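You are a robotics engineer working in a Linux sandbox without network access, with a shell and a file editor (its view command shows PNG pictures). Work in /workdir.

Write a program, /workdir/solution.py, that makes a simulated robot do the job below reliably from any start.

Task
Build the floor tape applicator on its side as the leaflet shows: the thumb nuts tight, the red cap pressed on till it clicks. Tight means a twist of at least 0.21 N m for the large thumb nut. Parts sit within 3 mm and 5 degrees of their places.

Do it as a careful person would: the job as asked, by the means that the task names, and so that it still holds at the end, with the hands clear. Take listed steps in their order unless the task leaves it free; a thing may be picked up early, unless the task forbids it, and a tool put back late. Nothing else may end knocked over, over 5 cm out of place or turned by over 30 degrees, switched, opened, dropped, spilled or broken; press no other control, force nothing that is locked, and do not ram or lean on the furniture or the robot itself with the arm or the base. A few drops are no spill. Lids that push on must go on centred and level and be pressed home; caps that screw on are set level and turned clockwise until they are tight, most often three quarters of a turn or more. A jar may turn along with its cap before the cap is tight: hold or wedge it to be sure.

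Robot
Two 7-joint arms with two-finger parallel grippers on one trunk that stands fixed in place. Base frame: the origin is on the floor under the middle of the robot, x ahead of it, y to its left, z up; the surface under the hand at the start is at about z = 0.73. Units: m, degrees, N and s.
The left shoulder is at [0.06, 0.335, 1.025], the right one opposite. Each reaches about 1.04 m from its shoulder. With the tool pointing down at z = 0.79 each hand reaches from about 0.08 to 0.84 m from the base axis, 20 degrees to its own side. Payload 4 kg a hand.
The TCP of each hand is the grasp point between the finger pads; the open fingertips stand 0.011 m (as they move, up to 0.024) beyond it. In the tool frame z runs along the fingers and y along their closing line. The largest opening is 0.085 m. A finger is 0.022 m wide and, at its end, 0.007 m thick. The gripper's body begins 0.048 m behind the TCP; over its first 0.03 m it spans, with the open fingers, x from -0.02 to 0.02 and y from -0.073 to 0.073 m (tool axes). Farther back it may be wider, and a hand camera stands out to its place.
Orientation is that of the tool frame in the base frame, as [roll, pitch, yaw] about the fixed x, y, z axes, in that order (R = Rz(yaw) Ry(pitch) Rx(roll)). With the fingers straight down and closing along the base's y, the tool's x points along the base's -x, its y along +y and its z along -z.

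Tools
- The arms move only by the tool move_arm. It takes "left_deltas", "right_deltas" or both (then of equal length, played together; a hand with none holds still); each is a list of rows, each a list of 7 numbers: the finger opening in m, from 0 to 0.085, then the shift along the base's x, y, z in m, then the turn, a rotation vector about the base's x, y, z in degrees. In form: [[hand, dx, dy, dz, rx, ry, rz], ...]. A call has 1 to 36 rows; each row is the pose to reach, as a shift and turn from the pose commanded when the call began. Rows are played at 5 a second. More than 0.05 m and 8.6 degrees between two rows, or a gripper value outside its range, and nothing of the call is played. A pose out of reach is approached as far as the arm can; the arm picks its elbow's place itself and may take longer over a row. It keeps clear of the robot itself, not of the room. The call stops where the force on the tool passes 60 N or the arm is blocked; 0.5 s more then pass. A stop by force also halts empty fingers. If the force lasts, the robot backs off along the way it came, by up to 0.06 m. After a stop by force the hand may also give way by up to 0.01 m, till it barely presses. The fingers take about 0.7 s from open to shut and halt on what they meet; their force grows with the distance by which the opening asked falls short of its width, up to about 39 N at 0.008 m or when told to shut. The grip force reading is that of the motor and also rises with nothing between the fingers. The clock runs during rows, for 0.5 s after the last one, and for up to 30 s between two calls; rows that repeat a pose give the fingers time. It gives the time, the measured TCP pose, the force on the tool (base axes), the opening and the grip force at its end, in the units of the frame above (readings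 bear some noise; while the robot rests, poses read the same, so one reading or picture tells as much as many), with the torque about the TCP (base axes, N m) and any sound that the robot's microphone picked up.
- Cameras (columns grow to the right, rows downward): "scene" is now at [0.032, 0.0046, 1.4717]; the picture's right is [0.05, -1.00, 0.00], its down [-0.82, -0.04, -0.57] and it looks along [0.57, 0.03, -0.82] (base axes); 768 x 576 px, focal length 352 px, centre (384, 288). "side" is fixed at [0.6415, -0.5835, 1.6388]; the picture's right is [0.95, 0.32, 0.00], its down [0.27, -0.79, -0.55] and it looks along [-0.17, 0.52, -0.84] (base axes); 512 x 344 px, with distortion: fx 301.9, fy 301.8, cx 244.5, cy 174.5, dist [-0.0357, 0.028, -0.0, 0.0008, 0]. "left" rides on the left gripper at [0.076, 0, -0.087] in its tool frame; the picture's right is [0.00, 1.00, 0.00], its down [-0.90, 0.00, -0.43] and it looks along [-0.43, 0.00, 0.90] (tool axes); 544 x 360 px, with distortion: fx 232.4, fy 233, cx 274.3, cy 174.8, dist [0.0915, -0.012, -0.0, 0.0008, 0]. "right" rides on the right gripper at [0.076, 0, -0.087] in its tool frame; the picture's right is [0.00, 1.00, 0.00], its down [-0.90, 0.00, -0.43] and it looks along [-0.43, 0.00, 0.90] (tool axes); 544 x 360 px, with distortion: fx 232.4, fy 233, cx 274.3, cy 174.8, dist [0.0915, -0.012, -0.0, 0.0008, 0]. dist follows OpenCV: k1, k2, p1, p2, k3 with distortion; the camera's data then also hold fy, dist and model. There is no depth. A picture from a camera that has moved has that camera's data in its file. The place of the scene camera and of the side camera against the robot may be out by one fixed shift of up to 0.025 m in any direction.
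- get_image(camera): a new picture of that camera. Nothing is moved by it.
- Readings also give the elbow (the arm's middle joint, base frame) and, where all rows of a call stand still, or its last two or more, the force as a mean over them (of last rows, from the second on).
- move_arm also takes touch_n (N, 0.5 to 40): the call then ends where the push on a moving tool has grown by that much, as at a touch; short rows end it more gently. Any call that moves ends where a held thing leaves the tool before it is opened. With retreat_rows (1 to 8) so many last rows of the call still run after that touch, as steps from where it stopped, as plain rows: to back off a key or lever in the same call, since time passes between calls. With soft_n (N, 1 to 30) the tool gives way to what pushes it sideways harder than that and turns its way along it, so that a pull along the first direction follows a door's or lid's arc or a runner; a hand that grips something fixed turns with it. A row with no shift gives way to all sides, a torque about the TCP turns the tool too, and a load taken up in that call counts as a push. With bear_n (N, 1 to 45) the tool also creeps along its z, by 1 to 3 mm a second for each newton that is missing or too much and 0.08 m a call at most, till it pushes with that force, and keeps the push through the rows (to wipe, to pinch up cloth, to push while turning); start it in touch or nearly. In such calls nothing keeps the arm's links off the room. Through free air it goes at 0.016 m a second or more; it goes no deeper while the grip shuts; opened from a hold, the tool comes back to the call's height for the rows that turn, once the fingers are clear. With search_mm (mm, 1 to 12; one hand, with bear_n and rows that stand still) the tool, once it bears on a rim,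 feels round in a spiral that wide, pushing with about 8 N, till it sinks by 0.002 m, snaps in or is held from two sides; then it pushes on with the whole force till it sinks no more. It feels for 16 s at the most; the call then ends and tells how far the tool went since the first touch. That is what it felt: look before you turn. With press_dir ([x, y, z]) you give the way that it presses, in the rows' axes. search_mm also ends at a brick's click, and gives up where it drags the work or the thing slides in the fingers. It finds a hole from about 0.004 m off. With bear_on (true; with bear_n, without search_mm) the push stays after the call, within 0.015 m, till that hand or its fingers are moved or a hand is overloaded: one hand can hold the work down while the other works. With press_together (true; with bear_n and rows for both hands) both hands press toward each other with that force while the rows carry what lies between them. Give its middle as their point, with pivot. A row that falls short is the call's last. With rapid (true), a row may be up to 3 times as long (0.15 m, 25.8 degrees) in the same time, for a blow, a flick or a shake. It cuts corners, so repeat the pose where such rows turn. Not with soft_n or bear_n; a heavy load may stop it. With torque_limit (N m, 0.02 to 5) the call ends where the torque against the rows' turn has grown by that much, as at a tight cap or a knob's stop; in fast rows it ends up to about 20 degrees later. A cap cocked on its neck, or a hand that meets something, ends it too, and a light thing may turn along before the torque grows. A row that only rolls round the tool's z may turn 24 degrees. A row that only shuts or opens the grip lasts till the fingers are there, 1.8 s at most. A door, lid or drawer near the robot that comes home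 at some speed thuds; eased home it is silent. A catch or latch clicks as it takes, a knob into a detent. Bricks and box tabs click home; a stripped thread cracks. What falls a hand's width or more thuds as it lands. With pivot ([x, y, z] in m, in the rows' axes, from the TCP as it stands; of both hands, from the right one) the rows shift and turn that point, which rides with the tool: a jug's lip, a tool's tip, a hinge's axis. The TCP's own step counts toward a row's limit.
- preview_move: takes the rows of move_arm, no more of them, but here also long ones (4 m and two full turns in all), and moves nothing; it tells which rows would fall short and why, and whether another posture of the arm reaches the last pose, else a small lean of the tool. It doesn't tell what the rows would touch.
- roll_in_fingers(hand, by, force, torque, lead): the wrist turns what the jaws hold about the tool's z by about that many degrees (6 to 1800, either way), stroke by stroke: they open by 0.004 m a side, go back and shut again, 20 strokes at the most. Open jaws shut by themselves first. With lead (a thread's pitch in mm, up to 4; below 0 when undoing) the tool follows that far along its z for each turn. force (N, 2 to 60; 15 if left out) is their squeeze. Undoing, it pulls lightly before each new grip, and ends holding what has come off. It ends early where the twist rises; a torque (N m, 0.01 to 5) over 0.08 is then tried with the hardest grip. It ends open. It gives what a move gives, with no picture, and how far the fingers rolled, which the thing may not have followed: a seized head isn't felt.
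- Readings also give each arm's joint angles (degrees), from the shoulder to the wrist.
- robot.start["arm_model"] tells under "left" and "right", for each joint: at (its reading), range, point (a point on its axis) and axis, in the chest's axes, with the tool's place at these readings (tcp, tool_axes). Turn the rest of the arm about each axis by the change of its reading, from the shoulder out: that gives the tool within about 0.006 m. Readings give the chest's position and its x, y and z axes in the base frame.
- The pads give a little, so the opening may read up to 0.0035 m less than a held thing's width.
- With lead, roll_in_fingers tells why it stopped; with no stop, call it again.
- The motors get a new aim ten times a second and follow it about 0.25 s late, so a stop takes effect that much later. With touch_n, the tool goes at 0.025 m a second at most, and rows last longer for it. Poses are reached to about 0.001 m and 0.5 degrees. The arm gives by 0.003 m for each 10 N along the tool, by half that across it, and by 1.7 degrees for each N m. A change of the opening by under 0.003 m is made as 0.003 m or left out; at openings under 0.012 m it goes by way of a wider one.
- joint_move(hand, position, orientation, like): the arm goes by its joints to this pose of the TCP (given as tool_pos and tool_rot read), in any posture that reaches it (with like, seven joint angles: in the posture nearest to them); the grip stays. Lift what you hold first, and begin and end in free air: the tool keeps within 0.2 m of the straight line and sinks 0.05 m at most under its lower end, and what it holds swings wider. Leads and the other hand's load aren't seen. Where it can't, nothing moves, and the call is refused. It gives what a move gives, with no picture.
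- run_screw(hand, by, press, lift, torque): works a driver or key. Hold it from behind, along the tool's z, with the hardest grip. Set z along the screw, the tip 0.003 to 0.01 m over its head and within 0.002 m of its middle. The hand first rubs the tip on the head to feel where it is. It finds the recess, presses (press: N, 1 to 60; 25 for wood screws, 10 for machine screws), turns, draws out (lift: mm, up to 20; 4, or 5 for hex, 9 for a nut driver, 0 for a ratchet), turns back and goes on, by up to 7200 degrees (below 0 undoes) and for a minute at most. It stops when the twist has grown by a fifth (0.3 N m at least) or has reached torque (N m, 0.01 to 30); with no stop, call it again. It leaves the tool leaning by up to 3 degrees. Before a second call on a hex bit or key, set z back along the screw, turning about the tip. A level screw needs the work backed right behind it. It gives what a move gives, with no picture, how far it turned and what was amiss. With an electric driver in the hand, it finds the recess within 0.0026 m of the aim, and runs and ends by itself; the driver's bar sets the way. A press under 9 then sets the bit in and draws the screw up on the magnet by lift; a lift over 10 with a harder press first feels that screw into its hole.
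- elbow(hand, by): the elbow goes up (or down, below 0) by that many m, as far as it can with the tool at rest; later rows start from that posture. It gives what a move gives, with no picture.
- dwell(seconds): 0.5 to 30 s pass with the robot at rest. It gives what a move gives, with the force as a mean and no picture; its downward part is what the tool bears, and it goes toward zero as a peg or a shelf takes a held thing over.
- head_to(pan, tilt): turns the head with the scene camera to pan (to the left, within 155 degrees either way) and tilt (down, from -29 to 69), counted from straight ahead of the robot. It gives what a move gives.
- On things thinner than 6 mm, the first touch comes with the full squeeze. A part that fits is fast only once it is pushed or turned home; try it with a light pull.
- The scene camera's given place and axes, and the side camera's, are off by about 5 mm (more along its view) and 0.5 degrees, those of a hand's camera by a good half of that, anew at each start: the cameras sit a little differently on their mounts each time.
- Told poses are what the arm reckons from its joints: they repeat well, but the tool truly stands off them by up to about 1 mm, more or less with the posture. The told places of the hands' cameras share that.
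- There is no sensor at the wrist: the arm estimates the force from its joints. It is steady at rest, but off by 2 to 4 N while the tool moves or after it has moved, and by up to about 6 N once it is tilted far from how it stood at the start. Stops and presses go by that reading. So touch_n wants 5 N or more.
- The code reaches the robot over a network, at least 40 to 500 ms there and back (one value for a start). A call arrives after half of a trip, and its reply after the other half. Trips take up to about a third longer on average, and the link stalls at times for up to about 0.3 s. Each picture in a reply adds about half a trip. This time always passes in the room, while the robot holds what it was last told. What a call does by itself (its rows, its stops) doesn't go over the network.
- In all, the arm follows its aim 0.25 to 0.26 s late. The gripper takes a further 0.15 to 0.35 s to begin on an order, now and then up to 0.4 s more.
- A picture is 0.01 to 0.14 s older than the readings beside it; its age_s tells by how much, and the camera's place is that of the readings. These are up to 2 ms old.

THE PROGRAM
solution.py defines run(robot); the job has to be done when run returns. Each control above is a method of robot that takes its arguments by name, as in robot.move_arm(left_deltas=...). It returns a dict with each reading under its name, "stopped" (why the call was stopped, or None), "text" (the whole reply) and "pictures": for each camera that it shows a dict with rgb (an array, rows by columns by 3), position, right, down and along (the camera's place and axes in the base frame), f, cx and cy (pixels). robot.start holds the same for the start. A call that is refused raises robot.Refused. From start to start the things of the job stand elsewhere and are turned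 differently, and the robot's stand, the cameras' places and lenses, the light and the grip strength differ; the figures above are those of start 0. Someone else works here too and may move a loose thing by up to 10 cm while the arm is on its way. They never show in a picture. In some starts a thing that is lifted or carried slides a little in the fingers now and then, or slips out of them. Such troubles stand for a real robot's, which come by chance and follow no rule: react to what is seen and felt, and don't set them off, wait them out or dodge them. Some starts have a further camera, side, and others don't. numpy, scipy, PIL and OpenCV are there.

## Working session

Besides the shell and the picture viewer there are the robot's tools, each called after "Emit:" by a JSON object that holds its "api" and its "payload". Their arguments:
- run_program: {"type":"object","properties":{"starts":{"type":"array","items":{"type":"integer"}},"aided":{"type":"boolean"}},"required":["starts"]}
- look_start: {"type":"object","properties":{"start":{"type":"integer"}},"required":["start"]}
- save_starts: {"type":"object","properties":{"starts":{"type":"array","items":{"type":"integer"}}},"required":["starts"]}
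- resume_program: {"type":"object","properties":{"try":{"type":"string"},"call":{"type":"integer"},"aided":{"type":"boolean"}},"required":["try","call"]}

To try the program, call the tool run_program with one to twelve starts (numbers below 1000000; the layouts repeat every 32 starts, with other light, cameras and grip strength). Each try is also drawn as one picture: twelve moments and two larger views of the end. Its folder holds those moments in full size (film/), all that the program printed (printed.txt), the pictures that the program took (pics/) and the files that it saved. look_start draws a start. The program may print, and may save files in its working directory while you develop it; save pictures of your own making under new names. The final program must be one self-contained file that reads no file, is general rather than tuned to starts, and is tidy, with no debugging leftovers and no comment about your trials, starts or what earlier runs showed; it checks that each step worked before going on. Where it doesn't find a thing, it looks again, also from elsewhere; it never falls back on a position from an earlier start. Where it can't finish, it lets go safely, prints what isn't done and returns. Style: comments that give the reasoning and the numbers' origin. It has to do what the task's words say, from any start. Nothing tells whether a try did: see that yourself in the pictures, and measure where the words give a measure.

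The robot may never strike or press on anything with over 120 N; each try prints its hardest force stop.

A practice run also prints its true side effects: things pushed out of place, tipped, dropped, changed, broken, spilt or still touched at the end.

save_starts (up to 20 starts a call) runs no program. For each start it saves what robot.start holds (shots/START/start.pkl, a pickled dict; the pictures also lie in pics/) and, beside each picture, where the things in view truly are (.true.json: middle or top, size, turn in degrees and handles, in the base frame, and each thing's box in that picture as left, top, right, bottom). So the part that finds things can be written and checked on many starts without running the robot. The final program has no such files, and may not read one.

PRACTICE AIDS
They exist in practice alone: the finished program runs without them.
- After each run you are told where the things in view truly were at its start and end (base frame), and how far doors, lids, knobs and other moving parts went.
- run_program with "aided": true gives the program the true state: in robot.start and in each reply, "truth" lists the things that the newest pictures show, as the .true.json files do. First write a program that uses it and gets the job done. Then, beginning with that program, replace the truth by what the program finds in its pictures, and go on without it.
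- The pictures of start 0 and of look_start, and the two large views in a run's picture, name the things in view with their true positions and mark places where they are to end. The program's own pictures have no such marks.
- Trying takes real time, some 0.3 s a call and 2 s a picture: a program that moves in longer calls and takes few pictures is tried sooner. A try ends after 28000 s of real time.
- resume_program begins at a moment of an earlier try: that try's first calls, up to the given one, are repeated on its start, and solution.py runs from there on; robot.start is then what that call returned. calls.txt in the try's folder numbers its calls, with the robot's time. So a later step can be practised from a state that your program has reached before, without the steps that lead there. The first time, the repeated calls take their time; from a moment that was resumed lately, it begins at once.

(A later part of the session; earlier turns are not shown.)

```bash
cd /workdir && cat src/e_bench.py
```

```text
# ----------------------------------------------------------------------------------------------------------------------
# What is on the table
# ----------------------------------------------------------------------------------------------------------------------

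MAT_THICKNESS = 0.010
LEAFLET_HEIGHT, LEAFLET_LEAN = 300, 30  # an A3 sheet, in mm, that leans back by so many degrees
WALL_ROOM = 0.15  # the hand's camera sweeps 0.1 m round the fingers
SUPPORTS = {WASHER: 0.008, FRAME: 0.008, HANDLE: 0.0}  # how far the supports that these are laid out on raise them
# The tilts at which a part can come to rest: upright, on its side, upside down. Large and plain ones come first, so
# that they are accounted for when the small ones are looked for.
RESTS = {FRAME: (0,), TAPE: (0, 90), HUB: (0, 75, 155, 180), PRESSURE: (0, 90), HANDLE: (0, 90),
         DISC: (0, 155, 180), WHEEL: (0, 90), GUIDE: (0, 90), CAP: (0, 90, 180), WASHER: (0,), NUT: (0, 90),
         SPACER: (0, 90)}
LEDGES = (0.012, 0.03, 0.05, 0.07, 0.094)  # heights at which a fallen part may lie on the rig
FOUND = 0.75  # parts score 0.85 to 1.9, stray shadows and edges about 0.6
ALIKE_BOTH_WAYS_UP = (TAPE, PRESSURE, HANDLE, WHEEL, GUIDE, NUT, WASHER, SPACER)


def find_base(views, cells):
    """The base frame, on a mat at the cells' height: of the two orange frames, the one with a lug at L."""
    model, top = Body(BASE, cells[0, 0]), cells + BASE.height * UP
    image = overhead(views, "orange", top)
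    for base, score in match_plan(image, cells, model, "orange", range(0, 360, 3), 8):
        lug = length(top - base.point(np.append(STUDS["L"][:2], 12) * MM)) < 0.008
        if score > 0.33 and lug.any() and image[lug].mean() > 0.5:
            return base
    return None


def largest_patch(mask, cells):
    labels = ndimage.label(ndimage.binary_opening(mask, iterations=3))[0]
    return cells[labels == 1 + np.bincount(labels.ravel(), minlength=2)[1:].argmax()]


def rectangle_round(points):
    centre, size, angle = cv2.minAreaRect(np.float32(points[:, :2]))
    return np.append(centre, 0), spin(angle), (np.array(size) + CELL) / 2


def beyond(rectangle, points):
    """How far points lie outside a rectangle; below zero inside it."""
    centre, axes, half = rectangle
    return (abs((points - centre) @ axes)[..., :2] - half).max(-1)


class Bench:
    """The mat, the leaflet, the rig (the base frame with the parts that are on it) and the loose parts."""

    def __init__(self, base):
        self.base, self.mounted, self.loose = base, [], []
        self.mat_z = base.p[2]
        self.mat = self.table = self.bare = None
        self.leaflet, self.doubted = [], []

    def studs(self):
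        return [Body(shape, self.base.p, self.base.R) for shape in STUD_SHAPES.values()]

    def rig(self):
        return [self.base, *self.studs(), *map(self.base.carry, self.mounted)]

    def bodies(self, but=None):
        return self.rig() + self.leaflet + [body for body in self.loose if body is not but]

    def learn_mat_colour(self, views):
        """The mat's colour in a camera: the median over the ground round the base frame, most of which is bare."""
        ground = cells_round(at_height(self.base.middle, self.mat_z), (0.1, 0.2))[::3, ::3]
        views[0].camera.mat = np.median(np.vstack([
            sample(view.tint, view.project(ground))[sample(view.unexplained(self.rig()), view.project(ground)) > 0]
            for view in views]), 0)

    def whole_table(self):
        return cells_round(at_height(self.base.middle, self.mat_z), (0.36, 0.66))

    def map_table(self, views):
        """Finds the outlines of the mat and the table, the bare places on the mat, and the leaflet."""
        cells = self.whole_table()
        bare = overhead(views, "mat", cells) > 0.5
        self.mat = rectangle_round(largest_patch(bare, cells))
        self.bare = cells, bare
        cells = cells - MAT_THICKNESS * UP
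        off_mat = beyond(self.mat, cells)
        self.table = rectangle_round(largest_patch((overhead(views, "wood", cells) > 0.4) | (off_mat < 0.01), cells))
        # The leaflet is the large white patch behind the rig. Seen from the front, that patch begins at its foot: the
        # side of its outline that shows the most length toward the robot.
        white = (overhead(views, "white", cells) > 0.5) & (off_mat > -0.06) & (cells[..., 0] > self.base.middle[0])
        patch = largest_patch(ndimage.binary_closing(white, iterations=2), cells)
        if len(patch) * CELL ** 2 > 0.008:
            corners = cv2.approxPolyDP(cv2.convexHull(np.float32(patch[:, :2])), 0.004, True)[:, 0]
            sides = np.roll(corners, -1, 0) - corners
            i = sides[:, 1].argmin()
            half = length(sides[i]) / 2 / MM + 8
            sheet = Shape("leaflet", solid("white", 1, 0, LEAFLET_HEIGHT, (0, -half), (0, half)), step=10)
            self.leaflet = [Body(sheet, at_height(corners[i] + sides[i] / 2, cells[0, 0, 2]),
                                 spin(heading(sides[i]) + 90) @ turn([0, LEAFLET_LEAN, 0]))]

    def add_bare_places(self):
        """Counts the mat under the loose parts as bare, unless they are laid out on pegs or supports, which stay."""
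        cells, bare = self.bare
        for body in self.loose:
            if body.shape not in (FRAME, HANDLE, GUIDE, PRESSURE, WASHER):
                under = length((cells - body.middle)[..., :2]) < body.shape.reach + 0.01
                bare |= under & (beyond(self.mat, cells) < 0)

    def floor(self, points, margin=0.0):
        return self.mat_z - MAT_THICKNESS * (beyond(self.mat, points) > margin)

    def off_wall(self, points):
        """How far points are from the wall, which runs along the table's left edge."""
        centre, axes, half = self.table
        return centre[1] + abs(axes[1, :2]) @ half - points[..., 1]

    def within_work(self, points):
        """Whether a part can be at these points: on the table, neither behind the leaflet nor at its very foot, and
        not among the other people's things along the wall."""
        clear = (beyond(self.table, points) < -0.005) & (self.off_wall(points) > WALL_ROOM)
        for sheet in self.leaflet:
            q = (points - sheet.p) @ sheet.R
            clear &= (q[..., 0] < -0.008) | (abs(q[..., 1]) > sheet.shape.solids[0].b[1] + 0.02)
        return clear

    def settled(self, body, supported=False):
        """The body as it comes to rest at its place: level, or tipped over the mat's edge where that lowers it most."""
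        lift = SUPPORTS[body.shape] if supported else 0.0

        def rested(body):
            points = body.point(body.shape.rims[:, :3])
            return body.moved((lift + (self.floor(points) - points[:, 2]).max()) * UP)

        tilt = angle_between(body.axis, UP)
        rests = np.abs(RESTS[body.shape] + (180,) * (body.shape in ALIKE_BOTH_WAYS_UP))
        rest = rests[abs(rests - tilt).argmin()]
        body = body.moved(0, turn(unit(np.cross(UP, body.axis)) * (rest - tilt)))
        if body.shape is CAP and rest == 180:
            lift += CAP_HEIGHT * MM - CAP.height
        if body.shape is HANDLE:
            # Without its support it tips till the end of its grip is on the floor: by 11 degrees on level ground.
            across, slope = unit(np.cross(UP, body.R[:, 0])), angle_between(body.R[:, 0], UP) - 90
            sags = [0] if supported else range(-6, 18)
            body = min((rested(body.moved(0, turn(across * (sag - slope)))) for sag in sags), key=lambda b: b.middle[2])
        if not 0 < beyond(self.mat, body.middle) < body.shape.reach:
            return rested(body)
        edge = np.cross(UP, unit(beyond(self.mat, body.middle + MM * EYE) - beyond(self.mat, body.middle)))
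        return min((rested(body.moved(0, turn(edge * angle))) for angle in range(0, 42, 2)), key=lambda b: b.middle[2])

    def sunk(self, body, shift=0):
        """The share of a body's skin that lies within other things or under the floor, and so can't be there."""
        skin = body.shape.skin
        points = body.point(skin[:, :3] - MM * skin[:, 3:6]) + shift
        within = points[:, 2] < self.floor(points)
        for other in self.bodies(but=body):
            if length(other.middle - body.middle - shift) < other.shape.reach + body.shape.reach:
                local = other.local(points)
                within |= inside(other.shape.solids, local) & ~inside(TAPE.solids[1:] * (other.shape is TAPE), local)
        return within.mean()

    @staticmethod
    def best_views(views, body, others, count=4):
        """The views that show most of the body, from near and through the middle of the lens, with their masks."""
        def worth(view):
            shown = sample(view.free, view.project(body.point(body.shape.rims[:, :3])), cv2.INTER_NEAREST).mean()
            return (shown > 0.4) * shown ** 2 / length(view.p - body.middle)

        views = [view for view in sorted(views, key=worth, reverse=True)[:count] if worth(view) > 0]
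        return views, [view.unexplained(others, body) for view in views]

    def in_sight(self, body, views, others):
        """The largest share of a body that any view shows clear of the others."""
        points = body.point(body.shape.skin[:, :3])
        return max([0.0] + [sample(mask, view.project(points), cv2.INTER_NEAREST).mean()
                            for view, mask in zip(*self.best_views(views, body, others))])

    def measure(self, body, views, others):
        """Fits a loose part to the views. Returns it with a score from 0 to 2, for its colours and its edges."""
        views, masks = self.best_views(views, body, others)
        if not views:
            return body, 0.0
        # Shadows beside a dark part can look more like it than a slightly missed guess, so several guesses are tried.
        steps = np.arange(-1, 1.01, 1 / round(2.4 + 60 * body.shape.reach)) * (0.006 + 0.15 * body.shape.reach)
        shifts = grid(steps, steps, [0.0]).reshape(-1, 3)
        scores = (likeness(views, masks, body, shifts) - length(shifts)).reshape(len(steps), -1)
        peaks = np.flatnonzero((scores == ndimage.maximum_filter(scores, 3)) & (scores > scores.max() - 0.12))
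        guesses = list(shifts[peaks[np.argsort(-scores.flat[peaks])[:2]]])
        guesses += [np.zeros(3)] * int(length(np.array(guesses)).min() > 0.002)
        others = [other for other in others if length(other.middle - body.middle) < 0.12 + other.shape.reach]
        twist = 5 * (body.shape in (HANDLE, FRAME))
        # One picture can't tell whether a small part lies on the mat, on the table or on a support.
        leap = 0.011 if len(views) > 1 or twist else 0.004
        fits = []
        for guess in map(body.moved, guesses):
            if body.shape is CAP:
                guess = cap_as_seen(fit(views, guess, (5, 5, 0, 0, 0, 0), others=others)[0], views, others)
            # Height and tilt are what pictures from above tell least well, so a plain rest on the floor is preferred.
            free, edges = fit(views, guess, (5, 5, 4, 8, 8, twist), others=others, axes=guess.R)
            fits.append((free, edges - 0.15))
            for supported in {False, body.shape in SUPPORTS}:
                rest = self.settled(free if twist else guess, supported)
                if abs(rest.middle[2] - guess.middle[2]) < leap and self.sunk(rest) < 0.04:
                    yaw = 8 * (twist or abs(rest.axis[2]) < 0.95)
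                    fits.append(fit(views, rest, (5, 5, 0, 0, 0, yaw), others=others))
        return max(((body, edges + likeness(views, masks, body)[0]) for body, edges in fits), key=lambda f: f[1])

    def guesses(self, shape, views, cells, others, lift):
        """The part in each of its rests, so far above the floor, where the colours within the cells suggest it."""
        for tilt in RESTS[shape]:
            colour = "white" if shape is WHEEL and tilt == 0 else shape.solids[0].colour
            model = Body(shape, np.zeros(3), turn([tilt, 0, 0]))
            model = model.moved((self.mat_z + lift - model.surface()[:, 2].min()) * UP)
            height = model.point(shape.skin[:, :3])[model.lit(colour), 2].mean() - self.mat_z
            top = cells + UP * (self.floor(cells) + height - cells[..., 2])[..., None]
            yaws = range(0, 360, 3 if shape is FRAME else 15 if shape is HANDLE or tilt % 180 else 360)
            places = match_plan(overhead(views, colour, top, others, model), cells, model, colour, yaws, 12)
            for guess in [body for body, score in places if score > max(0.12, 0.5 * places[0][1])
                          and self.within_work(at_height(body.middle, self.mat_z))][:4]:
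                for flip in (0, 180)[:1 + (shape in (HANDLE, HUB, DISC) and len(yaws) > 1)]:
                    yield guess.moved(0, spin(flip))

    def tumbled(self, body, views, others):
        """Shifts and turns a guess, in ever smaller steps, to where its colours agree best with the views."""
        ways = [*EYE, *-EYE] if body.shape in (HANDLE, FRAME) else None
        for angle in np.array([24, 24, 24, 16, 16, 8, 8, 4]) / (1 + 2 * (body.shape is FRAME)):
            shown, masks = self.best_views(views, body, others)
            shifts = grid(*[[0, -1, 1]] * 3).reshape(-1, 3) * (MM + body.shape.reach * angle / 120)
            trials = [body] + [body.moved(0, turn(angle * way)) for way in ways or (*body.R.T[:2], *-body.R.T[:2])]
            scores = np.array([likeness(shown, masks, trial, shifts) for trial in trials]).ravel()
            trials = [trial.moved(shift) for trial in trials for shift in shifts]
            body = trials[max([0, *np.argsort(-scores)[:10]], key=lambda i: scores[i] - self.sunk(trials[i]))]
        return body

    def find(self, shape, views, cells, others, fallen=False):
        """The best match for a part within the cells, other than the known bodies, and its score.

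        One that has fallen may also lie at any tilt, on the rig or against it.
        """
        def rough(body):
            return likeness(*self.best_views(views, body, others), body)[0] - self.sunk(body)

        def doubt(body):
            # Shadows and the table's edges match a lying shape, or a sliver of one, all too easily. A fit may be up
            # to 5 mm too low without being wrong, and nothing floats 15 mm over what is known to lie under it.
            return (0.1 * (abs(body.axis[2]) < 0.7) + 0.8 * ramp(self.in_sight(body, views, others), 0.5, 0.1)
                    + 2 * self.sunk(body, 0.005 * UP) + 0.5 * (self.sunk(body, -0.015 * UP) == 0))

        guesses = [self.settled(guess, shape in SUPPORTS)
                   for guess in self.guesses(shape, views, cells, others, SUPPORTS.get(shape, 0))]
        if fallen:
            round_rig = cells_round(self.base.middle, 0.16 + shape.reach)
            aloft = [guess for lift in LEDGES for guess in self.guesses(shape, views, round_rig, others, lift)]
            guesses += [self.tumbled(guess, views, others) for guess in sorted(guesses + aloft, key=rough)[-6:]]
        fits = [self.measure(guess, views, others) for guess in guesses]
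        return max([(None, 0.0)] + [(body, score - doubt(body)) for body, score in fits], key=lambda f: f[1])

    def refresh(self, views, near, reach):
        """Measures the loose parts within reach of a point anew. One that isn't where it was is looked for within the
        10 cm that it may have been moved, and forgotten if it isn't there either."""
        gone = []
        for body in [body for body in self.loose if length(body.middle - near) < reach + body.shape.reach]:
            others = self.bodies(but=body)
            if self.in_sight(body, views, others) > 0.5:
                self.loose.remove(body)
                again, score = self.measure(body, views, others)
                (self.loose if score > FOUND else gone).append(again if score > FOUND else body)
        for body in sorted(gone, key=lambda body: list(RESTS).index(body.shape)):
            self.add_found(body.shape, views, cells_round(body.middle, 0.12 + body.shape.reach))

    def add_found(self, shape, views, cells, fallen=False):
        body, score = self.find(shape, views, cells, self.bodies() + self.doubted, fallen)
        if score > FOUND:
            self.loose.append(body)
        return score > FOUND

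    def track(self, views, others=()):
        """Measures the rig anew: it stands loose on the mat and may have been nudged or moved."""
        others = [*others, *(body for body in self.loose if length(body.middle - self.base.middle) < 0.25)]
        # Only parts that sit without play and show clear edges are measured with the base frame.
        riders = [body for body in self.mounted if body.shape not in (TAPE, HANDLE, NUT, CAP, SPACER)]
        others += self.studs() + [self.base.carry(body) for body in self.mounted if body not in riders]
        base = Body(BASE, at_height(self.base.p, self.mat_z), self.base.R)
        base, score = fit(views, base, (4, 4, 0.3, 0, 0, 2), (6, 3, 1.5), others, riders=riders)
        if score < 0.45:  # in its true place it scores 0.5 to 0.95
            top = base.carry(next((body for body in riders if body.shape is FRAME), Body(BASE, np.zeros(3))))
            cells = cells_round(top.middle + top.shape.height / 2 * UP, 0.25)
            image = overhead(views, "orange", cells, [body for body in self.loose if body.shape is FRAME])
            guess = match_plan(image, cells, top, "orange", range(-45, 46, 2))[0][0]
            anew = fit(views, Body(BASE, at_height(guess.p, self.mat_z), guess.R), (6, 6, 0.3, 0, 0, 3), (8, 5, 3, 1.5),
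                       riders=riders)
            base, score = max((base, score), anew, key=lambda result: result[1])
        if score < (0.3 if length(base.middle - self.base.middle) < 0.003 else 0.4):
            raise Trouble("the base frame can't be made out")
        self.base = base
        return score
```

```bash
cd /workdir && cat src/f_plan.py
```

```text
# ----------------------------------------------------------------------------------------------------------------------
# Choosing a grip
# ----------------------------------------------------------------------------------------------------------------------

# In mm and the part's axes: the point midway between the pads, how far the fingertips reach past it, the width there,
# the heights between which the pads find hold, the height that the fingers must keep above, the hand's yaw, the play
# between each open finger and the part (four times what the pictures may err by), what it costs to choose this grip,
# and by how much all this is rolled about the part's x.
Grip = namedtuple("Grip", "point depth width low high ledge yaw play cost roll", defaults=(-999, 0, 6, 0, 0))
GRIPS = {
    DISC: [Grip((0, 0, 13), 7, 21, 4, 20, 5.5)],
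    GUIDE: [Grip((0, 0, 61), 12, 22, 0, 74), Grip((0, 0, 37), 12, 22, 0, 74, cost=2)],
    WHEEL: [Grip((0, 0, 8), 6, 58, 3, 13)],
    TAPE: [Grip((0, 46, 42), 6, 19.7, 0, 50)],  # by its wall, as the roll is wider than the hand opens
    SPACER: [Grip((0, 0, 31), 10, 18, 0, 42), Grip((0, 0, 38), 6, 18, 0, 42, cost=2)],
    HUB: [Grip((0, 0, 42), 6, 22.6, 34, 49, 35.5)],
    PRESSURE: [Grip((0, 0, 52), 11, 50, 11, 63)],
    # Best as near its weight as the flats allow, and with its grip out of the camera's way.
    HANDLE: [Grip((x, 0, 61), 12, 28, 0, 74, yaw=yaw, cost=cost + yaw / 120)
             for x, cost in ((25, 0), (5, 2)) for yaw in (0, 180)],
    # Between the rollers and between the sticks that it lies on; failing that, on the other two bars.
    FRAME: [Grip((u, v, 4), 8, 28.4, 0, 8, yaw=yaw + back, cost=cost) for back in (0, 180) for u, v, yaw, cost in
            ((62, -1.4, -1.3, 0), (50, 97.1, -2.7, 0), (-5, 50, 95.7, 3), (137.5, 45.5, -49.4, 3))],
    WASHER: [Grip((0, 0, 1), 4, 21.5, 0, 2)],
    NUT: [Grip((0, 0, 8), 6, 29, 2, 14)],
    CAP: [Grip((0, 0, 8), 6, 20, 0, 13.7)]}
# Grips only for a toppled part: the handle from end to end of its block or by its grip, the hub round its drum.
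RIGHTING_GRIPS = {HANDLE: [Grip((16, 0, 68.5), 7, 60, 54, 74, yaw=yaw, cost=1) for yaw in (90, 270)]
                  + [Grip((x, 0, 37), 10, 31, 27, 47, yaw=yaw, cost=x / 80, roll=roll)
                     for x in (68, 95) for yaw in (0, 180) for roll in (-90, 0, 90)],
                  HUB: [Grip((0, 0, 14), 8, 74, 0, 30, cost=1)]}
# Where room is short: by how much less the fingertips reach, the play that is left, and the cost.
MAKESHIFTS = ((0, 6, 0), (3, 6, 1.5), (0, 3, 1.5), (4, 3, 2.5), (8, 3, 3.5))
# The hand's pitch against the part. A right angle moves a part as it lies, and more turns one over that is on its head.
PITCHES = (0, -12, 12, -24, 24, -36, -48, -60, 36, -90, 90, 125, -140)
OVER_ALL = 0.135  # above the mat: clear of the longest stud with a nut on its end
# From how far above its place a part may be let go. A flat one has to slide down a stud that is longer than the
# fingers, while the cap and the nuts are to be set on the studs' ends.
SHORT_DROP, SLIDES = 0.012, {DISC: 0.042, WHEEL: 0.042, CAP: 0.003, NUT: 0.004}
# part: as the bench knows it; body: the same, turned to suit the hand; held: the part in tool axes.
Plan = namedtuple("Plan", "cost arm grip pitch part body held goal")
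Push = namedtuple("Push", "cost arm start end R drags")


def hand_for(body, held):
    """The hand's pose that brings the held part to where the body is."""
    R = body.R @ held.R.T
    return body.p - R @ held.p, R


def in_hand(body, p, R):
    return Body(body.shape, (body.p - p) @ R, R.T @ body.R)


def from_hand(held, p, R):
    return Body(held.shape, p + R @ held.p, R @ held.R)


def grip_axes(grip, pitch):
    return turn([grip.roll, 0, 0]) @ tool_axes(grip.yaw, pitch)


def grip_line(grip):
    """Points in the part's axes, midway between the places where the pads can find hold."""
    heights = np.linspace(grip.low, grip.high, 40) - grip.point[2]
    return (grip.point + heights[:, None] * turn([grip.roll, 0, 0])[:, 2]) * MM


def hand_corners(p, R, opening):
    corners = np.vstack([grid(*box.T).reshape(-1, 3) for box in gripper_boxes(opening)])
    return p + np.vstack([corners, corners * [1, -1, 1]]) @ R.T


def lowest_corner(R, opening):
    """From the TCP to the point midway between the pads' lowest corners, or between their ends if these are level."""
    return R @ [-0.011 * np.sign(round(R[2, 0], 1)), 0, fingertip(opening)]


def lookalikes(body, flips=True):
    """The body in all turns that make no difference to it, beginning with its y level."""
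    ways = [EYE, turn([180, 0, 0])][:1 + (flips and body.shape in ALIKE_BOTH_WAYS_UP)]
    level, yaws = heading(np.cross(UP, body.axis) @ body.R) - 90, range(0, 360, 15)
    if body.shape in (HANDLE, FRAME):
        level, yaws = 0, [0]
    bodies = [body.moved(0, body.R @ spin(level) @ way @ spin(yaw) @ body.R.T) for way in ways for yaw in yaws]
    return [body for body in bodies if len(ways) == 1 or body.axis[2] > -0.5]


def points_near(bodies, p, reach=0.3):
    points = np.vstack([np.zeros((0, 3))] + [body.surface() for body in bodies])
    return points[length((points - p)[:, :2]) < reach]


def along_pads(R):
    """The way up that keeps a part between the pads, as long as it takes to rise by 1."""
    way = UP - R[2, 1] * R[:, 1]
    return way / way[2]


class Planner:
    """Rates poses of the hand. Costs are about 1 for a thing worth avoiding and infinite for what can't be done."""

    def __init__(self, bench):
        self.bench = bench

    def floor_gap(self, p, R, width):
        corners = hand_corners(p, R, width)
        return (corners[:, 2] - self.bench.floor(corners, 0.003)).min()

    def ease(self, arm, p, R):
        """The cost of a pose to the arm. The hand keeps off the wall, the trunk and the other hand's resting place."""
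        strain, wrist = arm.strain(p, R), p - HAND * R[:, 2]
        other = arm.rest_pose()[0] * [1, -1, 1]
        if (strain > 1 or self.bench.off_wall(np.array([p, wrist])).min() < WALL_ROOM - 0.02 or length(wrist[:2]) < 0.17
                or min(length((p - other)[:2]), length((wrist - other)[:2])) < 0.25):
            return np.inf
        # A pose within 80 mm and 22 degrees of one that the arm fell short of is better left alone.
        missed = sum(length((p - q)[:2]) < 0.08 and (R * axes).sum() > 2.85 for q, axes in arm.missed)
        return 2 * strain ** 2 + 0.5 * strain + 3 * missed

    @staticmethod
    def room(points, p, R, opening):
        """The cost of what stands near the hand on its way down. The pictures may err by 1.5 mm."""
        points = points[length(nearest_on(points, p, p - HAND * R[:, 2]) - points) < 0.13]
        gap = 1.0
        for height in (0, 0.015, 0.035, 0.06, 0.085):
            points = points[points[:, 2] > p[2] + height - 0.045]
            gap = min(gap, clearance(points, p + height * along_pads(R), R, opening))
            if gap < 0.0015:
                return np.inf
        return 2 * ramp(gap, 0.014, 0.0015) ** 2

    @staticmethod
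    def tried(p, R, refused):
        """The cost of a pose for being like those that have failed."""
        return sum(1.5 * ramp(abs(R[:, 1] @ axes[:, 1]), 0.7, 0.95) for q, axes in refused if length(q - p) < 0.03)

    def lies_flat(self, part):
        """Whether this is a washer on the floor or on the rig, where the fingertips can't reach past it."""
        return part.shape is WASHER and abs(part.axis[2]) > 0.97 and (
            part.middle[2] - self.bench.floor(part.middle) < 0.005 or self.bench.sunk(part, -0.004 * UP) > 0.2)

    def hold(self, part, grip, pitch, flat=False):
        """The part in tool axes for this grip, with the hand raised off the floor, and the cost of a shallow hold."""
        width, R = grip.width * MM, part.R @ grip_axes(grip, pitch)
        p = part.point(np.array(grip.point) * MM) - (fingertip(width) - grip.depth * MM) * R[:, 2]
        if flat:
            # The pads' ends are too blunt for a flat washer. Their corners take it, with the hand pitched by half a
            # right angle and the corners under its middle.
            p = part.middle - MM * UP - lowest_corner(R, width)
            return in_hand(part, p, R), 10 * abs(abs(R[2, 0]) - 0.72) if 0.55 < abs(R[2, 0]) < 0.88 else np.inf

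        def under_ledge():
            return max(0, grip.ledge * MM - part.local(hand_corners(p, R, width))[:, 2].min())

        p = p + under_ledge() * part.axis
        p = p + max(0, 0.0015 - self.floor_gap(p, R, width)) * along_pads(R)
        line = (part.point(grip_line(grip)) - p) @ R
        height = grip.high - grip.low
        touching = height * ((abs(line[:, 0]) < 0.009) & (abs(line[:, 2] - fingertip(width) + 0.0185) < 0.0185)).mean()
        if touching < min(4, 0.6 * height) or under_ledge() > MM:
            return in_hand(part, p, R), np.inf
        return in_hand(part, p, R), 2 * ramp(touching, min(height, 11), 0)

    def taking(self, arm, part, grip, pitch, points, refused, limit):
        """The cheapest way to take the part at this pitch: (cost, the part as turned for it, the part in tool axes)."""
        best, flat = (limit, None, None), self.lies_flat(part)
        points = points[points[:, 2] > part.middle[2] + 0.002] if flat else points
        for body in lookalikes(part):
            R = body.R @ grip_axes(grip, pitch)
            if R[2, 2] > -0.3 or abs(R[2, 1]) > 0.65:
                continue
            held, cost = self.hold(body, grip, pitch, flat)
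            p = hand_for(body, held)[0]
            cost += 3 * abs(R[2, 1]) + 3 * ramp(R[2, 2], -0.65, -0.3) + abs(arm.unwound(p, R) - arm.yaw) / 1000
            cost += self.tried(p, R, refused)
            cost += self.ease(arm, p, R) if cost < best[0] else 0
            if cost < best[0]:
                cost += self.room(points, p, R, (grip.width + 2 * grip.play) * MM)
                best = min(best, (cost, body, held), key=lambda way: way[0])
        return best

    def release_height(self, goal, held, width):
        """How far above the goal the hand has to let go: the stud must keep off the palm, the fingertips off what lies
        under the part."""
        stack = [body for body in self.bench.rig() if self.under(body, goal)]
        points, (p, R), height = points_near(stack, goal.p, 0.12), hand_for(goal, held), 0.0
        while height < 0.06:
            gap = min(self.floor_gap(p + height * UP, R, width), *(clearance(points, p + height * UP, R, opening)
                                                                   for opening in (width, width + 0.008)))
            if gap > 0.0008:
                break
            height += 0.0015 - gap
        return height

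    @staticmethod
    def under(body, goal):
        return body.shape in (BASE, FRAME) or length((body.middle - goal.p)[:2]) < 0.003

    def placing(self, arm, held, width, goals, part=None):
        """The cheapest of the goals for a part that is held so: (cost, goal). Goals come with costs of their own."""
        best = (np.inf, None)
        for own, place in goals:
            points = points_near([body for body in self.bench.bodies(but=part) if not self.under(body, place)], place.p)
            inward = unit(at_height(self.bench.base.middle - place.p, 0))
            for goal in lookalikes(place, flips=False):
                p, R = hand_for(goal, held)
                if R[2, 2] > -0.3 or abs(R[2, 1]) > 0.3:
                    continue
                # With the camera toward the rig's middle, the picture shows most of it.
                cost = own + 0.15 * (1 - R[:, 0] @ inward) + abs(arm.unwound(p, R) - arm.yaw) / 1000
                stud = goal.p[2] - self.bench.mat_z > 0.011 and abs(goal.axis[2]) > 0.99
                over = p + stud * (self.bench.mat_z + OVER_ALL - goal.p[2]) * UP
                cost += max(self.ease(arm, p, R), self.ease(arm, over, R))
                if cost < best[0]:
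                    drop = self.release_height(goal, held, width)
                    cost += self.room(points, p + drop * UP, R, width + 0.008)
                    most = SLIDES.get(goal.shape, SHORT_DROP) if stud else SHORT_DROP
                    best = min(best, (np.inf if drop > most else cost + drop / 0.08, goal), key=lambda way: way[0])
        return best

    def plan(self, arms, parts, goals, refused, limit=np.inf, more_grips=()):
        """The cheapest way for one of the arms to bring one of the parts to one of the goals."""
        best = Plan(limit, *[None] * 7)
        points = {part: points_near(self.bench.bodies(but=part), part.middle) for part in parts}
        for (less, play, extra), pitch, part, arm in product(MAKESHIFTS, PITCHES, parts, arms):
            for grip in (*GRIPS[part.shape], *more_grips) if part.shape is not TAPE or not pitch else ():
                grip = grip._replace(depth=grip.depth - less, play=play)
                cost = extra + grip.cost + min(abs(pitch), 180 - abs(pitch)) % 90 / 40
                cost += 0.2 * arm.parked + 0.3 * length(part.middle - arm.shoulder)
                if cost > best.cost:
                    continue
                take, body, held = self.taking(arm, part, grip, pitch, points[part], refused, best.cost - cost)
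                if body:
                    place, goal = self.placing(arm, held, grip.width * MM, goals, part)
                    if cost + take + place < best.cost:
                        best = Plan(cost + take + place, arm, grip, pitch, part, body, held, goal)
        return best if best.arm else None

    def shifts_to_room(self, part, points):
        """The straight ways along the floor that give a part more room, with costs that fall with that room."""
        bench, own, plan, sunk = self.bench, part.surface()[::5], cKDTree(points[:, :2]), self.bench.sunk(part)

        def room(shift):
            gaps = np.minimum(plan.query((own + shift)[:, :2])[0], 0.07)
            return gaps.min() + gaps.mean()

        for angle in range(0, 360, 20):
            for far in np.arange(0.01, 0.095, 0.01):
                shift = far * spin(angle)[:, 0]
                if not bench.within_work(part.middle + 1.5 * shift) or bench.sunk(part, shift) > sunk + 0.02:
                    break
                if far > 0.015 and room(shift) > room(0):
                    yield 10 - 70 * room(shift) + 10 * far, shift

    def pushing(self, arms, part, refused):
        """For a part that can't be gripped: the best way to slide it toward more room with the shut fingers.

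        They push it from behind or, where they can't get behind it, bear on its top and roll or drag it.
        """
        own, points = part.surface(), points_near(self.bench.bodies(but=part), part.middle, 0.4)
        low, top = own[:, 2].min(), own[:, 2].max()
        manners = [False, True], [0, -25, 25, -45], [0, 90, 180, 270]
        if part.shape is WASHER:  # the fingers' rounded backs would ride over it, so their narrow sides have to push
            manners = [False], [0], [0, 180]
        best = Push(np.inf, *[None] * 5)
        for cost, shift in sorted(self.shifts_to_room(part, points), key=lambda way: way[0]):
            for drags, pitch, yaw in product(*manners):
                R = tool_axes(heading(shift) + yaw, pitch)
                start = at_height(part.middle, low + min(0.004, (top - low) / 2)) - lowest_corner(R, 0)
                ease, arm = min(((self.ease(arm, start, R), arm) for arm in arms), key=lambda pair: pair[0])
                total = cost + ease + abs(pitch) / 40 + 3 * drags + self.tried(start, R, refused)
                if total < best.cost:
                    while clearance(own, start, R, 0) < (0 if drags else 0.003):
                        start = start + MM * (UP if drags else -unit(shift))
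                    total += max(self.room(points, start + share * shift, R, 0) for share in np.linspace(0, 1, 5))
                    best = min(best, Push(total, arm, start, start + shift, R, drags), key=lambda push: push.cost)
        return best if best.arm else None

    def retaking(self, arms, lying, part):
        """The cost of taking the part up again to stand it, once it is laid down so."""
        points = points_near(self.bench.bodies(but=part), lying.middle)
        grips = GRIPS[part.shape] + RIGHTING_GRIPS.get(part.shape, [])
        return min(self.taking(arm, lying, grip, pitch, points, [], np.inf)[0]
                   for arm, pitch, grip in product(arms, (-48, -60), grips) if not grip.roll)

    def spare_places(self, arms, shape, part=None):
        """Goals on bare mat near the rig, where a part can be stood up or left for the other hand.

        One that is on its head, or lies awkwardly, can be put there on its side first, with its top toward the robot.
        """
        bench, (cells, bare) = self.bench, self.bench.bare

        def index(points):
            steps = np.round((points - cells[0, 0])[..., :2] / CELL).astype(int)
            return tuple(np.moveaxis(np.clip(steps, 0, np.array(bare.shape) - 1), -1, 0))

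        empty = np.ones(bare.shape, bool)
        empty[index(points_near(bench.bodies(but=part), bench.base.middle, 0.7))] = False
        # The bare patches look 10 mm smaller than they are, as things hide the ground round them.
        free = np.minimum(ndimage.distance_transform_edt(bare) * CELL + 0.01,
                          ndimage.distance_transform_edt(empty) * CELL)
        ways = [spin(yaw) for yaw in range(0, 360, 360 if shape not in (HANDLE, FRAME) else 45)]
        if part is not None and part.axis[2] < 0.7 and shape not in (DISC, FRAME, WASHER):
            lying = turn([0, 90, 0]) @ spin(90 * np.sign(part.R[2, 1]))
            ways += [spin(yaw) @ lying for yaw in range(90, 271, 45)]
        spots, goals = cells[::8, ::8].reshape(-1, 3), []
        far = length((spots - bench.base.middle)[:, :2])
        for R in ways:
            skin = (shape.skin[::1 + len(shape.skin) // 150, :3] - shape.middle) @ R.T
            room = free[index(spots[:, None] + skin)].min(1)
            cost = np.where(room > 0.014, 2 * ramp(room, 0.07, 0.014) + 3 * far, np.inf)
            for _ in range(3):
                if np.isfinite(cost.min()):
                    spot = spots[cost.argmin()]
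                    goal = bench.settled(Body(shape, spot - R @ shape.middle, R))
                    later = 4 + self.retaking(arms, goal, part) if R[2, 2] < 0.5 else 0
                    goals.append((later + ramp(room[cost.argmin()], 0.04, 0.014), goal))
                    cost[length(spots - spot) < 0.1] = np.inf
        return [(own, goal) for own, goal in goals if np.isfinite(own)]
```

```bash
cd /workdir && wc src/g_job.py && sed -n 1,400p src/g_job.py
```

```text
  685  4433 37671 src/g_job.py


# ----------------------------------------------------------------------------------------------------------------------
# The job
# ----------------------------------------------------------------------------------------------------------------------

# The leaflet's steps 2 to 8, in order: the part, its stud, and its underside above the mat in mm, which is the sum of
# what lies under it. In step 1 the base frame is laid down, studs up, as it already lies.
Step = namedtuple("Step", "shape stud seat")
STEPS = [Step(DISC, "S", 12), Step(GUIDE, "G", 12), Step(WHEEL, "A", 12),
         Step(TAPE, "S", 16), Step(SPACER, "A", 28),
         Step(HUB, "S", 36), Step(WHEEL, "A", 70),
         Step(HANDLE, "H", 12), Step(PRESSURE, "P", 12),
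         Step(FRAME, "A", 86),
         Step(WASHER, "A", 94), Step(WASHER, "P", 94), Step(WASHER, "H", 94),
         Step(CAP, "S", 94), Step(NUT, "A", 96), Step(NUT, "P", 96), Step(NUT, "H", 96)]
FREE_TRAVEL = {NUT: 0.008, CAP: 0.002}  # how far above their seats these meet the thread or the catch
LEAD = 0.00125  # an M8 thread's pitch
TIGHT = 0.28  # N m: the 0.21 asked for, and the 0.07 by which the highest third of the readings may be too high
SURELY_TIGHT = 0.33  # more than the readings' wander makes of a nut that runs free


def seat_of(step):
    """The part at its place, in the base frame's axes. The handle's second hole goes on the pin L."""
    yaw = heading(np.subtract(STUDS["L"], STUDS["H"])) if step.shape is HANDLE else 0
    return Body(step.shape, np.array([*STUDS[step.stud][:2], step.seat]) * MM, spin(yaw))


class Job:
    def __init__(self, robot):
        self.robot = robot
        self.arms = [Arm(robot, "left"), Arm(robot, "right")]
        self.bench = self.planner = None
        self.held, self.width = None, 0.0  # the part in the working hand, in tool axes, and its width between the pads
        self.grip = self.gripped = self.taken_from = None
        self.sweeps = 0  # searches of half the table that the step may still make
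        self.lost_at = None  # where a part left the hand that has not been seen since

    # Getting about ----------------------------------------------------------------------------------------------------

    def safe_height(self, R):
        """The TCP's height at which the hand and what it holds pass over everything on the mat."""
        points = hand_corners(0, R, 0)
        if self.held is not None:
            points = np.vstack([points, self.held.surface() @ R.T])
        tops = [body.surface()[:, 2].max() + 0.02 for body in self.bench.loose]  # a fallen part may lie on the studs
        return max([self.bench.mat_z + OVER_ALL, *tops]) - points[:, 2].min()

    def rise(self, height=None):
        """Goes straight up, and leans toward the shoulder only after the first 40 mm, if the arm is too short."""
        arm, height = self.arm, height or self.safe_height(self.arm.R)
        if height - arm.p[2] > 0.002:
            top = at_height(arm.p, height)
            if arm.strain(top, arm.R) > 1 and arm.joints(top, arm.R)[1] > 0.7:
                arm.go(at_height(arm.p, min(height, arm.p[2] + 0.04)))
                top = arm.within_reach(top, arm.R)[0]
            arm.go(top, step=0.03)

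    def travel(self, arm, p, R, opening=None):
        """Goes over the top of everything to above the pose, with the other arm out of the way."""
        if arm is not self.arm:
            self.park()
            self.arm = arm
        height = max(self.safe_height(arm.R), self.safe_height(R))
        self.rise(height)
        p = at_height(p, max(p[2], height))
        arm.go(*(arm.within_reach(p, R) if arm.strain(p, R) > 1 else (p, R)), opening)

    def park(self):
        if not self.arm.parked:
            self.travel(self.arm, *self.arm.rest_pose(), FULL_OPEN)
            self.arm.parked = True

    def look_from(self, arm, offset, yaw, pitch=0, centre=None):
        """A picture from a place relative to the rig's middle on the mat. y and yaw count toward the arm's own side."""
        centre = at_height(self.bench.base.middle if centre is None else centre, self.bench.mat_z)
        R = tool_axes(yaw * arm.side, pitch)
        self.travel(arm, *arm.within_reach(centre + np.array(offset) * [1, arm.side, 1], R), FULL_OPEN)
        return arm.look()

    # Looking round ----------------------------------------------------------------------------------------------------

    def find_rig(self):
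        """A first, rough place for the base frame, from the head camera. The table's top is about 0.73 m high."""
        cells = cells_round(np.array([0.55, 0, 0.73 + MAT_THICKNESS]), (0.35, 0.6))
        for pan, tilt in ((0, 55), (25, 50), (-25, 50), (0, 40), (0, 68)):
            self.robot.head_to(pan=pan, tilt=tilt)
            base = find_base([View(self.robot.get_image(camera="scene")["pictures"]["scene"], Camera())], cells)
            if base:
                self.bench = Bench(base)
                self.planner = Planner(self.bench)
                return
        raise Trouble("the base frame is nowhere to be seen")

    def calibrate(self, arm):
        """Turning the hand shows the camera's sideways error, pitching it the error along the fingers."""
        bench = self.bench
        for height in (0.18, 0.21, 0.16):
            views = [self.look_from(arm, (0, -0.03, height + 0.04), 90)]
            bench.base = find_base(views, cells_round(at_height(bench.base.middle, bench.mat_z), 0.25)) or bench.base
            views += [self.look_from(arm, (0, 0, height), yaw, pitch)
                      for yaw, pitch in ((90, 22), (90, -20), (180, 0), (270, 0))]
            base, score = calibrate(arm.camera, views, bench.base)
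            if score > 0.7:
                bench.base = base
                bench.learn_mat_colour(views)
                return views
        raise Trouble(f"the {arm.name} camera can't be calibrated")

    def sweep(self, arm, further=0.0):
        """Overlapping pictures of the arm's half of the table, from three sides."""
        return [self.look_from(arm, (x * (1 + 5 * further), y + further, 0.21), yaw) for x, y, yaw in
                ((0.09, 0.18, 270), (0.09, 0.34, 270), (0.04, 0.34, 180), (-0.02, 0.34, 90), (-0.02, 0.18, 90))]

    def survey(self):
        views, heights = [], []
        for arm in self.arms:
            views += self.calibrate(arm)
            heights.append(self.bench.base.p[2])
            self.bench.mat_z = np.mean(heights)
            views += self.sweep(arm)
        self.bench.map_table(views)
        self.take_stock(views, self.bench.whole_table())
        self.bench.add_bare_places()

    def take_stock(self, views, cells, fallen=False):
        """Looks for each part that is neither on the rig nor known to lie somewhere. Returns whether all are known."""
        bench, complete = self.bench, True
        for shape in RESTS:
            known = [body.shape for body in bench.loose + bench.mounted].count(shape)
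            missing = [step.shape for step in STEPS].count(shape) - known
            complete &= all(bench.add_found(shape, views, cells, fallen) for _ in range(missing))
        return complete

    def handiest_arm(self, p):
        """The arm that best reaches a place with its fingers straight down."""
        return min(self.arms, key=lambda arm: arm.strain(p, tool_axes(arm.middle_yaw(p))) + 0.3 * arm.parked
                   + min(self.planner.ease(arm, p, tool_axes(arm.middle_yaw(p))), 9))

    def look_round(self, near):
        """Looks for what has fallen or been moved near a place: from three sides, and if need be from three more."""
        bench, views = self.bench, []
        for centre, yaws in ((near, (-110, 0, 110)), ((near + bench.base.middle) / 2, (125, 55, -55))):
            arm = self.handiest_arm(at_height(centre, bench.mat_z + 0.21))
            for yaw in arm.side * arm.middle_yaw(centre) + np.array(yaws):
                # The camera looks back under the hand, and has the place in its middle from 50 mm further out.
                views.append(self.look_from(arm, 0.21 * UP - 0.05 * spin(yaw)[:, 0], yaw, centre=centre))
            if length((centre - bench.base.middle)[:2]) < 0.16:
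                bench.track(views)
            bench.refresh(views, near, 0.15)
            if self.take_stock(views, cells_round(at_height(near, bench.mat_z), 0.24), fallen=True):
                return

    def parts_like(self, shape):
        """The loose parts of this kind. If none is known, both arms look all over the table, and then further out."""
        bench = self.bench
        while not any(body.shape is shape for body in bench.loose):
            if not self.sweeps:
                raise Lost(f"no {shape.name} is to be found")
            self.sweeps -= 1
            arm = self.arm if self.sweeps % 2 else next(arm for arm in self.arms if arm is not self.arm)
            views = [self.look_from(arm, (0, 0, 0.22), yaw) for yaw in (90, 180, 270)]
            bench.track(views)
            views += self.sweep(arm, 0.08 * (self.sweeps // 2 % 2))
            bench.refresh(views, bench.base.middle, 1.0)
            self.take_stock(views, bench.whole_table(), fallen=True)
        return [body for body in bench.loose if body.shape is shape]

    # Taking a part ----------------------------------------------------------------------------------------------------

    def choose(self, step, refused):
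        """A plan straight to the stud or, where that is much worse, to a spare place. Returns it and which it is."""
        bench, planner, parts = self.bench, self.planner, self.parts_like(step.shape)
        goal = bench.base.carry(seat_of(step)).moved(FREE_TRAVEL.get(step.shape, 0) * UP)
        # One that lies on the rig or against it goes first, before it is in the way.
        rig = cKDTree(points_near(bench.rig(), bench.base.middle)[:, :2])
        parts = [part for part in parts if rig.query(part.surface()[:, :2])[0].min() < 0.025] or parts
        plan = planner.plan(self.arms, parts, [(0, goal)], refused)
        for part in parts if not plan or plan.cost > 4 else ():
            places = planner.spare_places(self.arms, step.shape, part)
            spare = planner.plan(self.arms, [part], places, refused, plan.cost - 2 if plan else np.inf,
                                 RIGHTING_GRIPS.get(step.shape, ()))
            if spare:
                return spare, False
        if not plan:
            self.nudge(parts[0], refused)
            raise Trouble(f"there was no room to grip the {step.shape.name}")
        return plan, True

    def nudge(self, part, refused):
        """Slides a part toward more room with the shut fingers, if a look from nearby bears out that it is there."""
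        bench = self.bench
        self.look_round(part.middle)
        same = [body for body in bench.loose if body.shape is part.shape and length(body.middle - part.middle) < 0.006]
        for part in same[:1]:
            push = self.planner.pushing(self.arms, part, refused)
            if not push:
                bench.loose.remove(part)
                bench.doubted.append(part)  # it may be something else
                return
            _, arm, start, end, R, drags = push
            self.travel(arm, start, R, 0.0)
            self.forget(part)
            refused.append((start, R))
            arm.go(start + 0.03 * UP, R, step=0.02)
            touched = arm.go(start, step=0.004, touch_n=8)
            if drags or part.shape is WASHER:  # the fingers would skim over a washer unless they slid on the floor
                arm.bear([(arm.p, R)] * 8 + arm.way(arm.p + end - start, R, 0.004), 7)
            elif not touched:
                arm.go(end, step=0.004, touch_n=12)
                arm.go(arm.p + 0.003 * unit(start - end))

    def forget(self, part):
        """For a part that is about to be touched: if anything goes wrong, it has to be looked for anew."""
        self.bench.loose.remove(part)
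        self.lost_at = part.middle

    def fetch(self, step, refused):
        """Takes the step's part so that it can go on its stud, first standing it up or handing it over if need be."""
        aim = view = None
        for _ in range(12):
            plan, direct = self.choose(step, refused)
            p, R = hand_for(plan.body, plan.held)
            if view and plan.arm is self.arm and length(plan.part.middle - aim) < 0.02:
                self.take(plan, view, refused)
                if direct:
                    return plan.goal
                self.set_down(plan.goal)
                view = None
            else:
                self.travel(plan.arm, p, R, min(plan.grip.width * MM + 0.03, FULL_OPEN))
                aim, view, known = plan.part.middle, plan.arm.look(), len(self.bench.loose)
                self.bench.refresh([view], aim, 0.14)
                if len(self.bench.loose) < known:
                    self.look_round(aim)
                    view = None
                    alike = [body for body in self.bench.loose if body.shape is step.shape]
                    if not any(length(body.middle - aim) < 0.1 for body in alike):
                        self.bench.doubted.append(plan.part)
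        raise Trouble(f"the {step.shape.name} doesn't stay where it was seen")

    def take(self, plan, view, refused):
        arm, bench, name = plan.arm, self.bench, plan.part.shape.name
        width, (p, R) = plan.grip.width * MM, hand_for(plan.body, plan.held)
        opening, up = min(width + 2 * plan.grip.play * MM, FULL_OPEN), along_pads(R)
        if length(turn_vector(R @ arm.R.T)) > 8 or length((p - arm.p)[:2]) > 0.025:
            self.travel(arm, p, R)
        # A last look from just above, as it may have been moved meanwhile.
        over = plan.body.surface()[:, 2].max() + 0.012 - hand_corners(p, R, width)[:, 2].min()
        self.forget(plan.part)
        if length((p - bench.base.middle)[:2]) < 0.2:
            arm.go(p + up * (arm.p[2] - p[2]), R, opening)  # among the studs it has to come straight down
        arm.go(p + over * up, R, opening, step=0.03)
        refused.append((p, R))  # until the grip has worked
        close, spot = arm.look(), np.array(plan.grip.point) * MM
        for views in ([close], [view, close]):
            body, score = bench.measure(plan.body, views, bench.bodies())
            moved = length(body.point(spot) - plan.body.point(spot)) > 0.007 or body.axis @ plan.body.axis < 0.9
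            if moved or score < FOUND - 0.2:  # the hand's shadow dulls the colours, so less is asked of this picture
                raise Trouble(f"the {name} isn't where it was")
        flat = self.planner.lies_flat(plan.part)
        if flat:
            body = body.moved(0, turn(swing(body.axis, plan.body.axis)))
        p, R = hand_for(body, self.planner.hold(body, plan.grip, plan.pitch, flat)[0])
        arm.go(p + (over - 0.008) * up, R)
        if arm.go(p + flat * 0.001 * UP, step=0.004, touch_n=8) and not flat:
            if arm.p[2] - p[2] > 0.002:
                raise Trouble(f"a finger met something beside the {name}")
            arm.go(p + 0.001 * up)
        if flat:
            arm.send([(arm.p, arm.R)] * 8, bear_n=10, press_dir=[0, 0, -1])
            arm.opening = 0.0
            shut_at = arm.bear([(arm.p, arm.R)] * 7, 10)
            body = body.moved((shut_at[2] - p[2]) * UP)  # the touch tells its height better than the pictures
        else:
            arm.grip(0.0)
            shut_at = arm.p
        gap = float(arm.read("finger_gap"))
        if not width - 0.005 < gap < width + 0.003:  # the pads give by up to 3.5 mm
            arm.grip(max(opening, min(gap + 0.006, FULL_OPEN)))
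            raise Trouble(f"the fingers shut to {gap / MM:.0f} mm on the {name}")
        refused.pop()
        self.held = self.gripped = in_hand(body, shut_at, arm.R)
        self.grip, self.width, self.taken_from, self.lost_at = plan.grip, width, body, None
        arm.go(arm.p + 0.012 * UP, step=0.004)

    def holding(self):
        return self.held is not None and abs(self.arm.read("finger_gap") - self.width) < 0.006

    def part_in_hand(self):
        return from_hand(self.held, self.arm.p, self.arm.R)

    def measure_held(self, view):
        """Fits the part in the fingers. The pads fix it across their faces; along them it may have slid or turned."""
        arm, body, grip = self.arm, self.part_in_hand(), self.grip
        if not self.holding():
            raise Trouble(f"the {body.shape.name} has slipped out")
        # The tape roll and the side frame are held beside their weight, and droop.
        droop, twist = (4 if body.shape in (TAPE, FRAME) else 0.7), 1.5 * (body.shape in (HANDLE, FRAME))
        pivot = body.point(np.array(grip.point) * MM)
        mask = view.unexplained(self.bench.bodies(), body)

        def judged(guess, slack, doubt):
            guess, edges = fit([view], guess, slack, axes=arm.R, about=pivot)
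            on_pads = ((guess.point(grip_line(grip)) - arm.p) @ arm.R[:, 2]).min() < fingertip(self.width) + MM
            return guess, (edges + likeness([view], [mask], guess)[0]) * on_pads - doubt

        # One picture tells distance poorly. So the part is taken to sit as it was gripped or last seen, unless it fits
        # clearly better when slid the way that its weight pulls, or far better when moved in any other way.
        fits = [judged(guess, (1.5, 0.5, 0.3, droop, 1, twist), doubt)
                for guess, doubt in ((body, 0), (from_hand(self.gripped, arm.p, arm.R), 0.1))]
        for sideways, doubt in ((0, 0.15), (12, 0.4)):
            shifts = grid(range(-sideways, sideways + 1, 2), [0], range(-6, 17, 2)).reshape(-1, 3) * MM @ arm.R.T
            guesses = []
            for angle in range(-48, 49, 8):
                turned = body.moved(0, turn(angle * arm.R[:, 1]), pivot)
                scores = likeness([view], [mask], turned, shifts) - 3 * length(shifts)
                guesses.append((scores.max() - abs(angle) / 800, angle, turned.moved(shifts[scores.argmax()])))
            for _, angle, guess in [(0, 0, body)] + sorted(guesses, key=lambda guess: -guess[0])[:3]:
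                fits.append(judged(guess, (0.3 + sideways / 3, 0.5, 4, droop, 8, twist), doubt + abs(angle) / 250))
        if body.shape is HANDLE:
            # Dark all over, it has much the same colours at any tilt. Its edges tell the tilt, but only from close by.
            gripped, guesses = from_hand(self.gripped, arm.p, arm.R), []
            shifts = grid(range(-14, 15), [0], range(-8, 17)).reshape(-1, 3) * MM @ arm.R.T
            for angle in range(-100, 101, 2):
                turned = gripped.moved(0, turn(angle * arm.R[:, 1]), gripped.point(np.array(grip.point) * MM))
                scores = crispness(view, turned, shifts)
                guesses.append((scores.max(), turned.moved(shifts[scores.argmax()])))
            for _, guess in sorted(guesses, key=lambda guess: -guess[0])[:8]:
                fits.append(judged(guess, (2, 0.5, 3, droop, 3, twist), 0.15))
        best, score = max(fits, key=lambda result: result[1])
        self.held = in_hand(best if score > 0.6 else fits[0][0], arm.p, arm.R)
        return score

    def lower(self, goal, height, step, force):
        """Takes the held part down to so far above the goal. Returns how far above that a touch stopped it, or None."""
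        p, R = hand_for(goal, self.held)
        if self.arm.go(p + height * UP, R, step=step, touch_n=force):
            return self.arm.p[2] - p[2] - height
        return None

    def lower_home(self, goal):
        """Down to the goal, or as near as the hand gets, by feel over the last 4 mm. Returns whether it got there."""
        drop = self.planner.release_height(goal, self.held, self.width)
        if self.part_in_hand().p[2] - goal.p[2] < drop + 0.006 or self.lower(goal, drop + 0.004, 0.005, 10) is None:
            self.lower(goal, drop or -0.0015, 0.001, 6)
        return self.part_in_hand().p[2] - goal.p[2] < drop + 0.0045

    def let_go(self):
        self.lost_at, self.held = self.part_in_hand().middle, None
        self.arm.grip(min(self.width + 0.008, FULL_OPEN))

    def feel_down(self, p, R):
        """Lowers the hand to a pose, unless two touches in a row show that its load rests on something."""
        arm, height = self.arm, np.inf
        while arm.p[2] < height - 0.005:
            height = arm.p[2]
            if not arm.go(p, R, step=0.005, touch_n=8):
                return True
        return False

    def set_down(self, goal):
        p, R = hand_for(goal, self.held)
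        self.travel(self.arm, p, R)
        if not self.feel_down(p + 0.03 * UP, R):
            self.let_go()
            raise Trouble(f"the {goal.shape.name} came to rest sooner than expected")
        self.measure_held(self.arm.look())
        self.lower_home(goal)
        self.let_go()
        self.bench.loose.append(goal)
        self.lost_at = None
        self.rise()

    # Putting it on ----------------------------------------------------------------------------------------------------

    def aim(self, step, goal):
        """Looks at the part and the rig in one picture, so that the camera's errors cancel. Returns the goal anew."""
        bench, arm = self.bench, self.arm
        view, before, base = arm.look(), self.held, bench.base
        self.measure_held(view)
        bench.track([view], [self.part_in_hand()])
        goal = bench.base.carry(Body(goal.shape, base.local(goal.p), base.R.T @ goal.R))
        if angle_between(before.axis, self.held.axis) > 6 or length(before.p - self.held.p) > 0.008:
            cost, goal = self.planner.placing(arm, self.held, self.width, [(0, goal)])
            if np.isinf(cost):
                raise Trouble(f"the {step.shape.name} has slid too far in the fingers")
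        return goal

    def bring_over(self, step, goal):
        """Brings the part to 3 mm over the stud's end, correcting its aim till a look no longer changes that much.

        Returns the goal as last seen and the height of the stud's end above it.
        """
        arm, close = self.arm, False
        for _ in range(8):
            p, R = hand_for(goal, self.held)
            tip = self.bench.base.p[2] + STUDS[step.stud][2] * MM - goal.p[2]
            if length((p - arm.p)[:2]) > 0.02 or length(turn_vector(R @ arm.R.T)) > 10:
```

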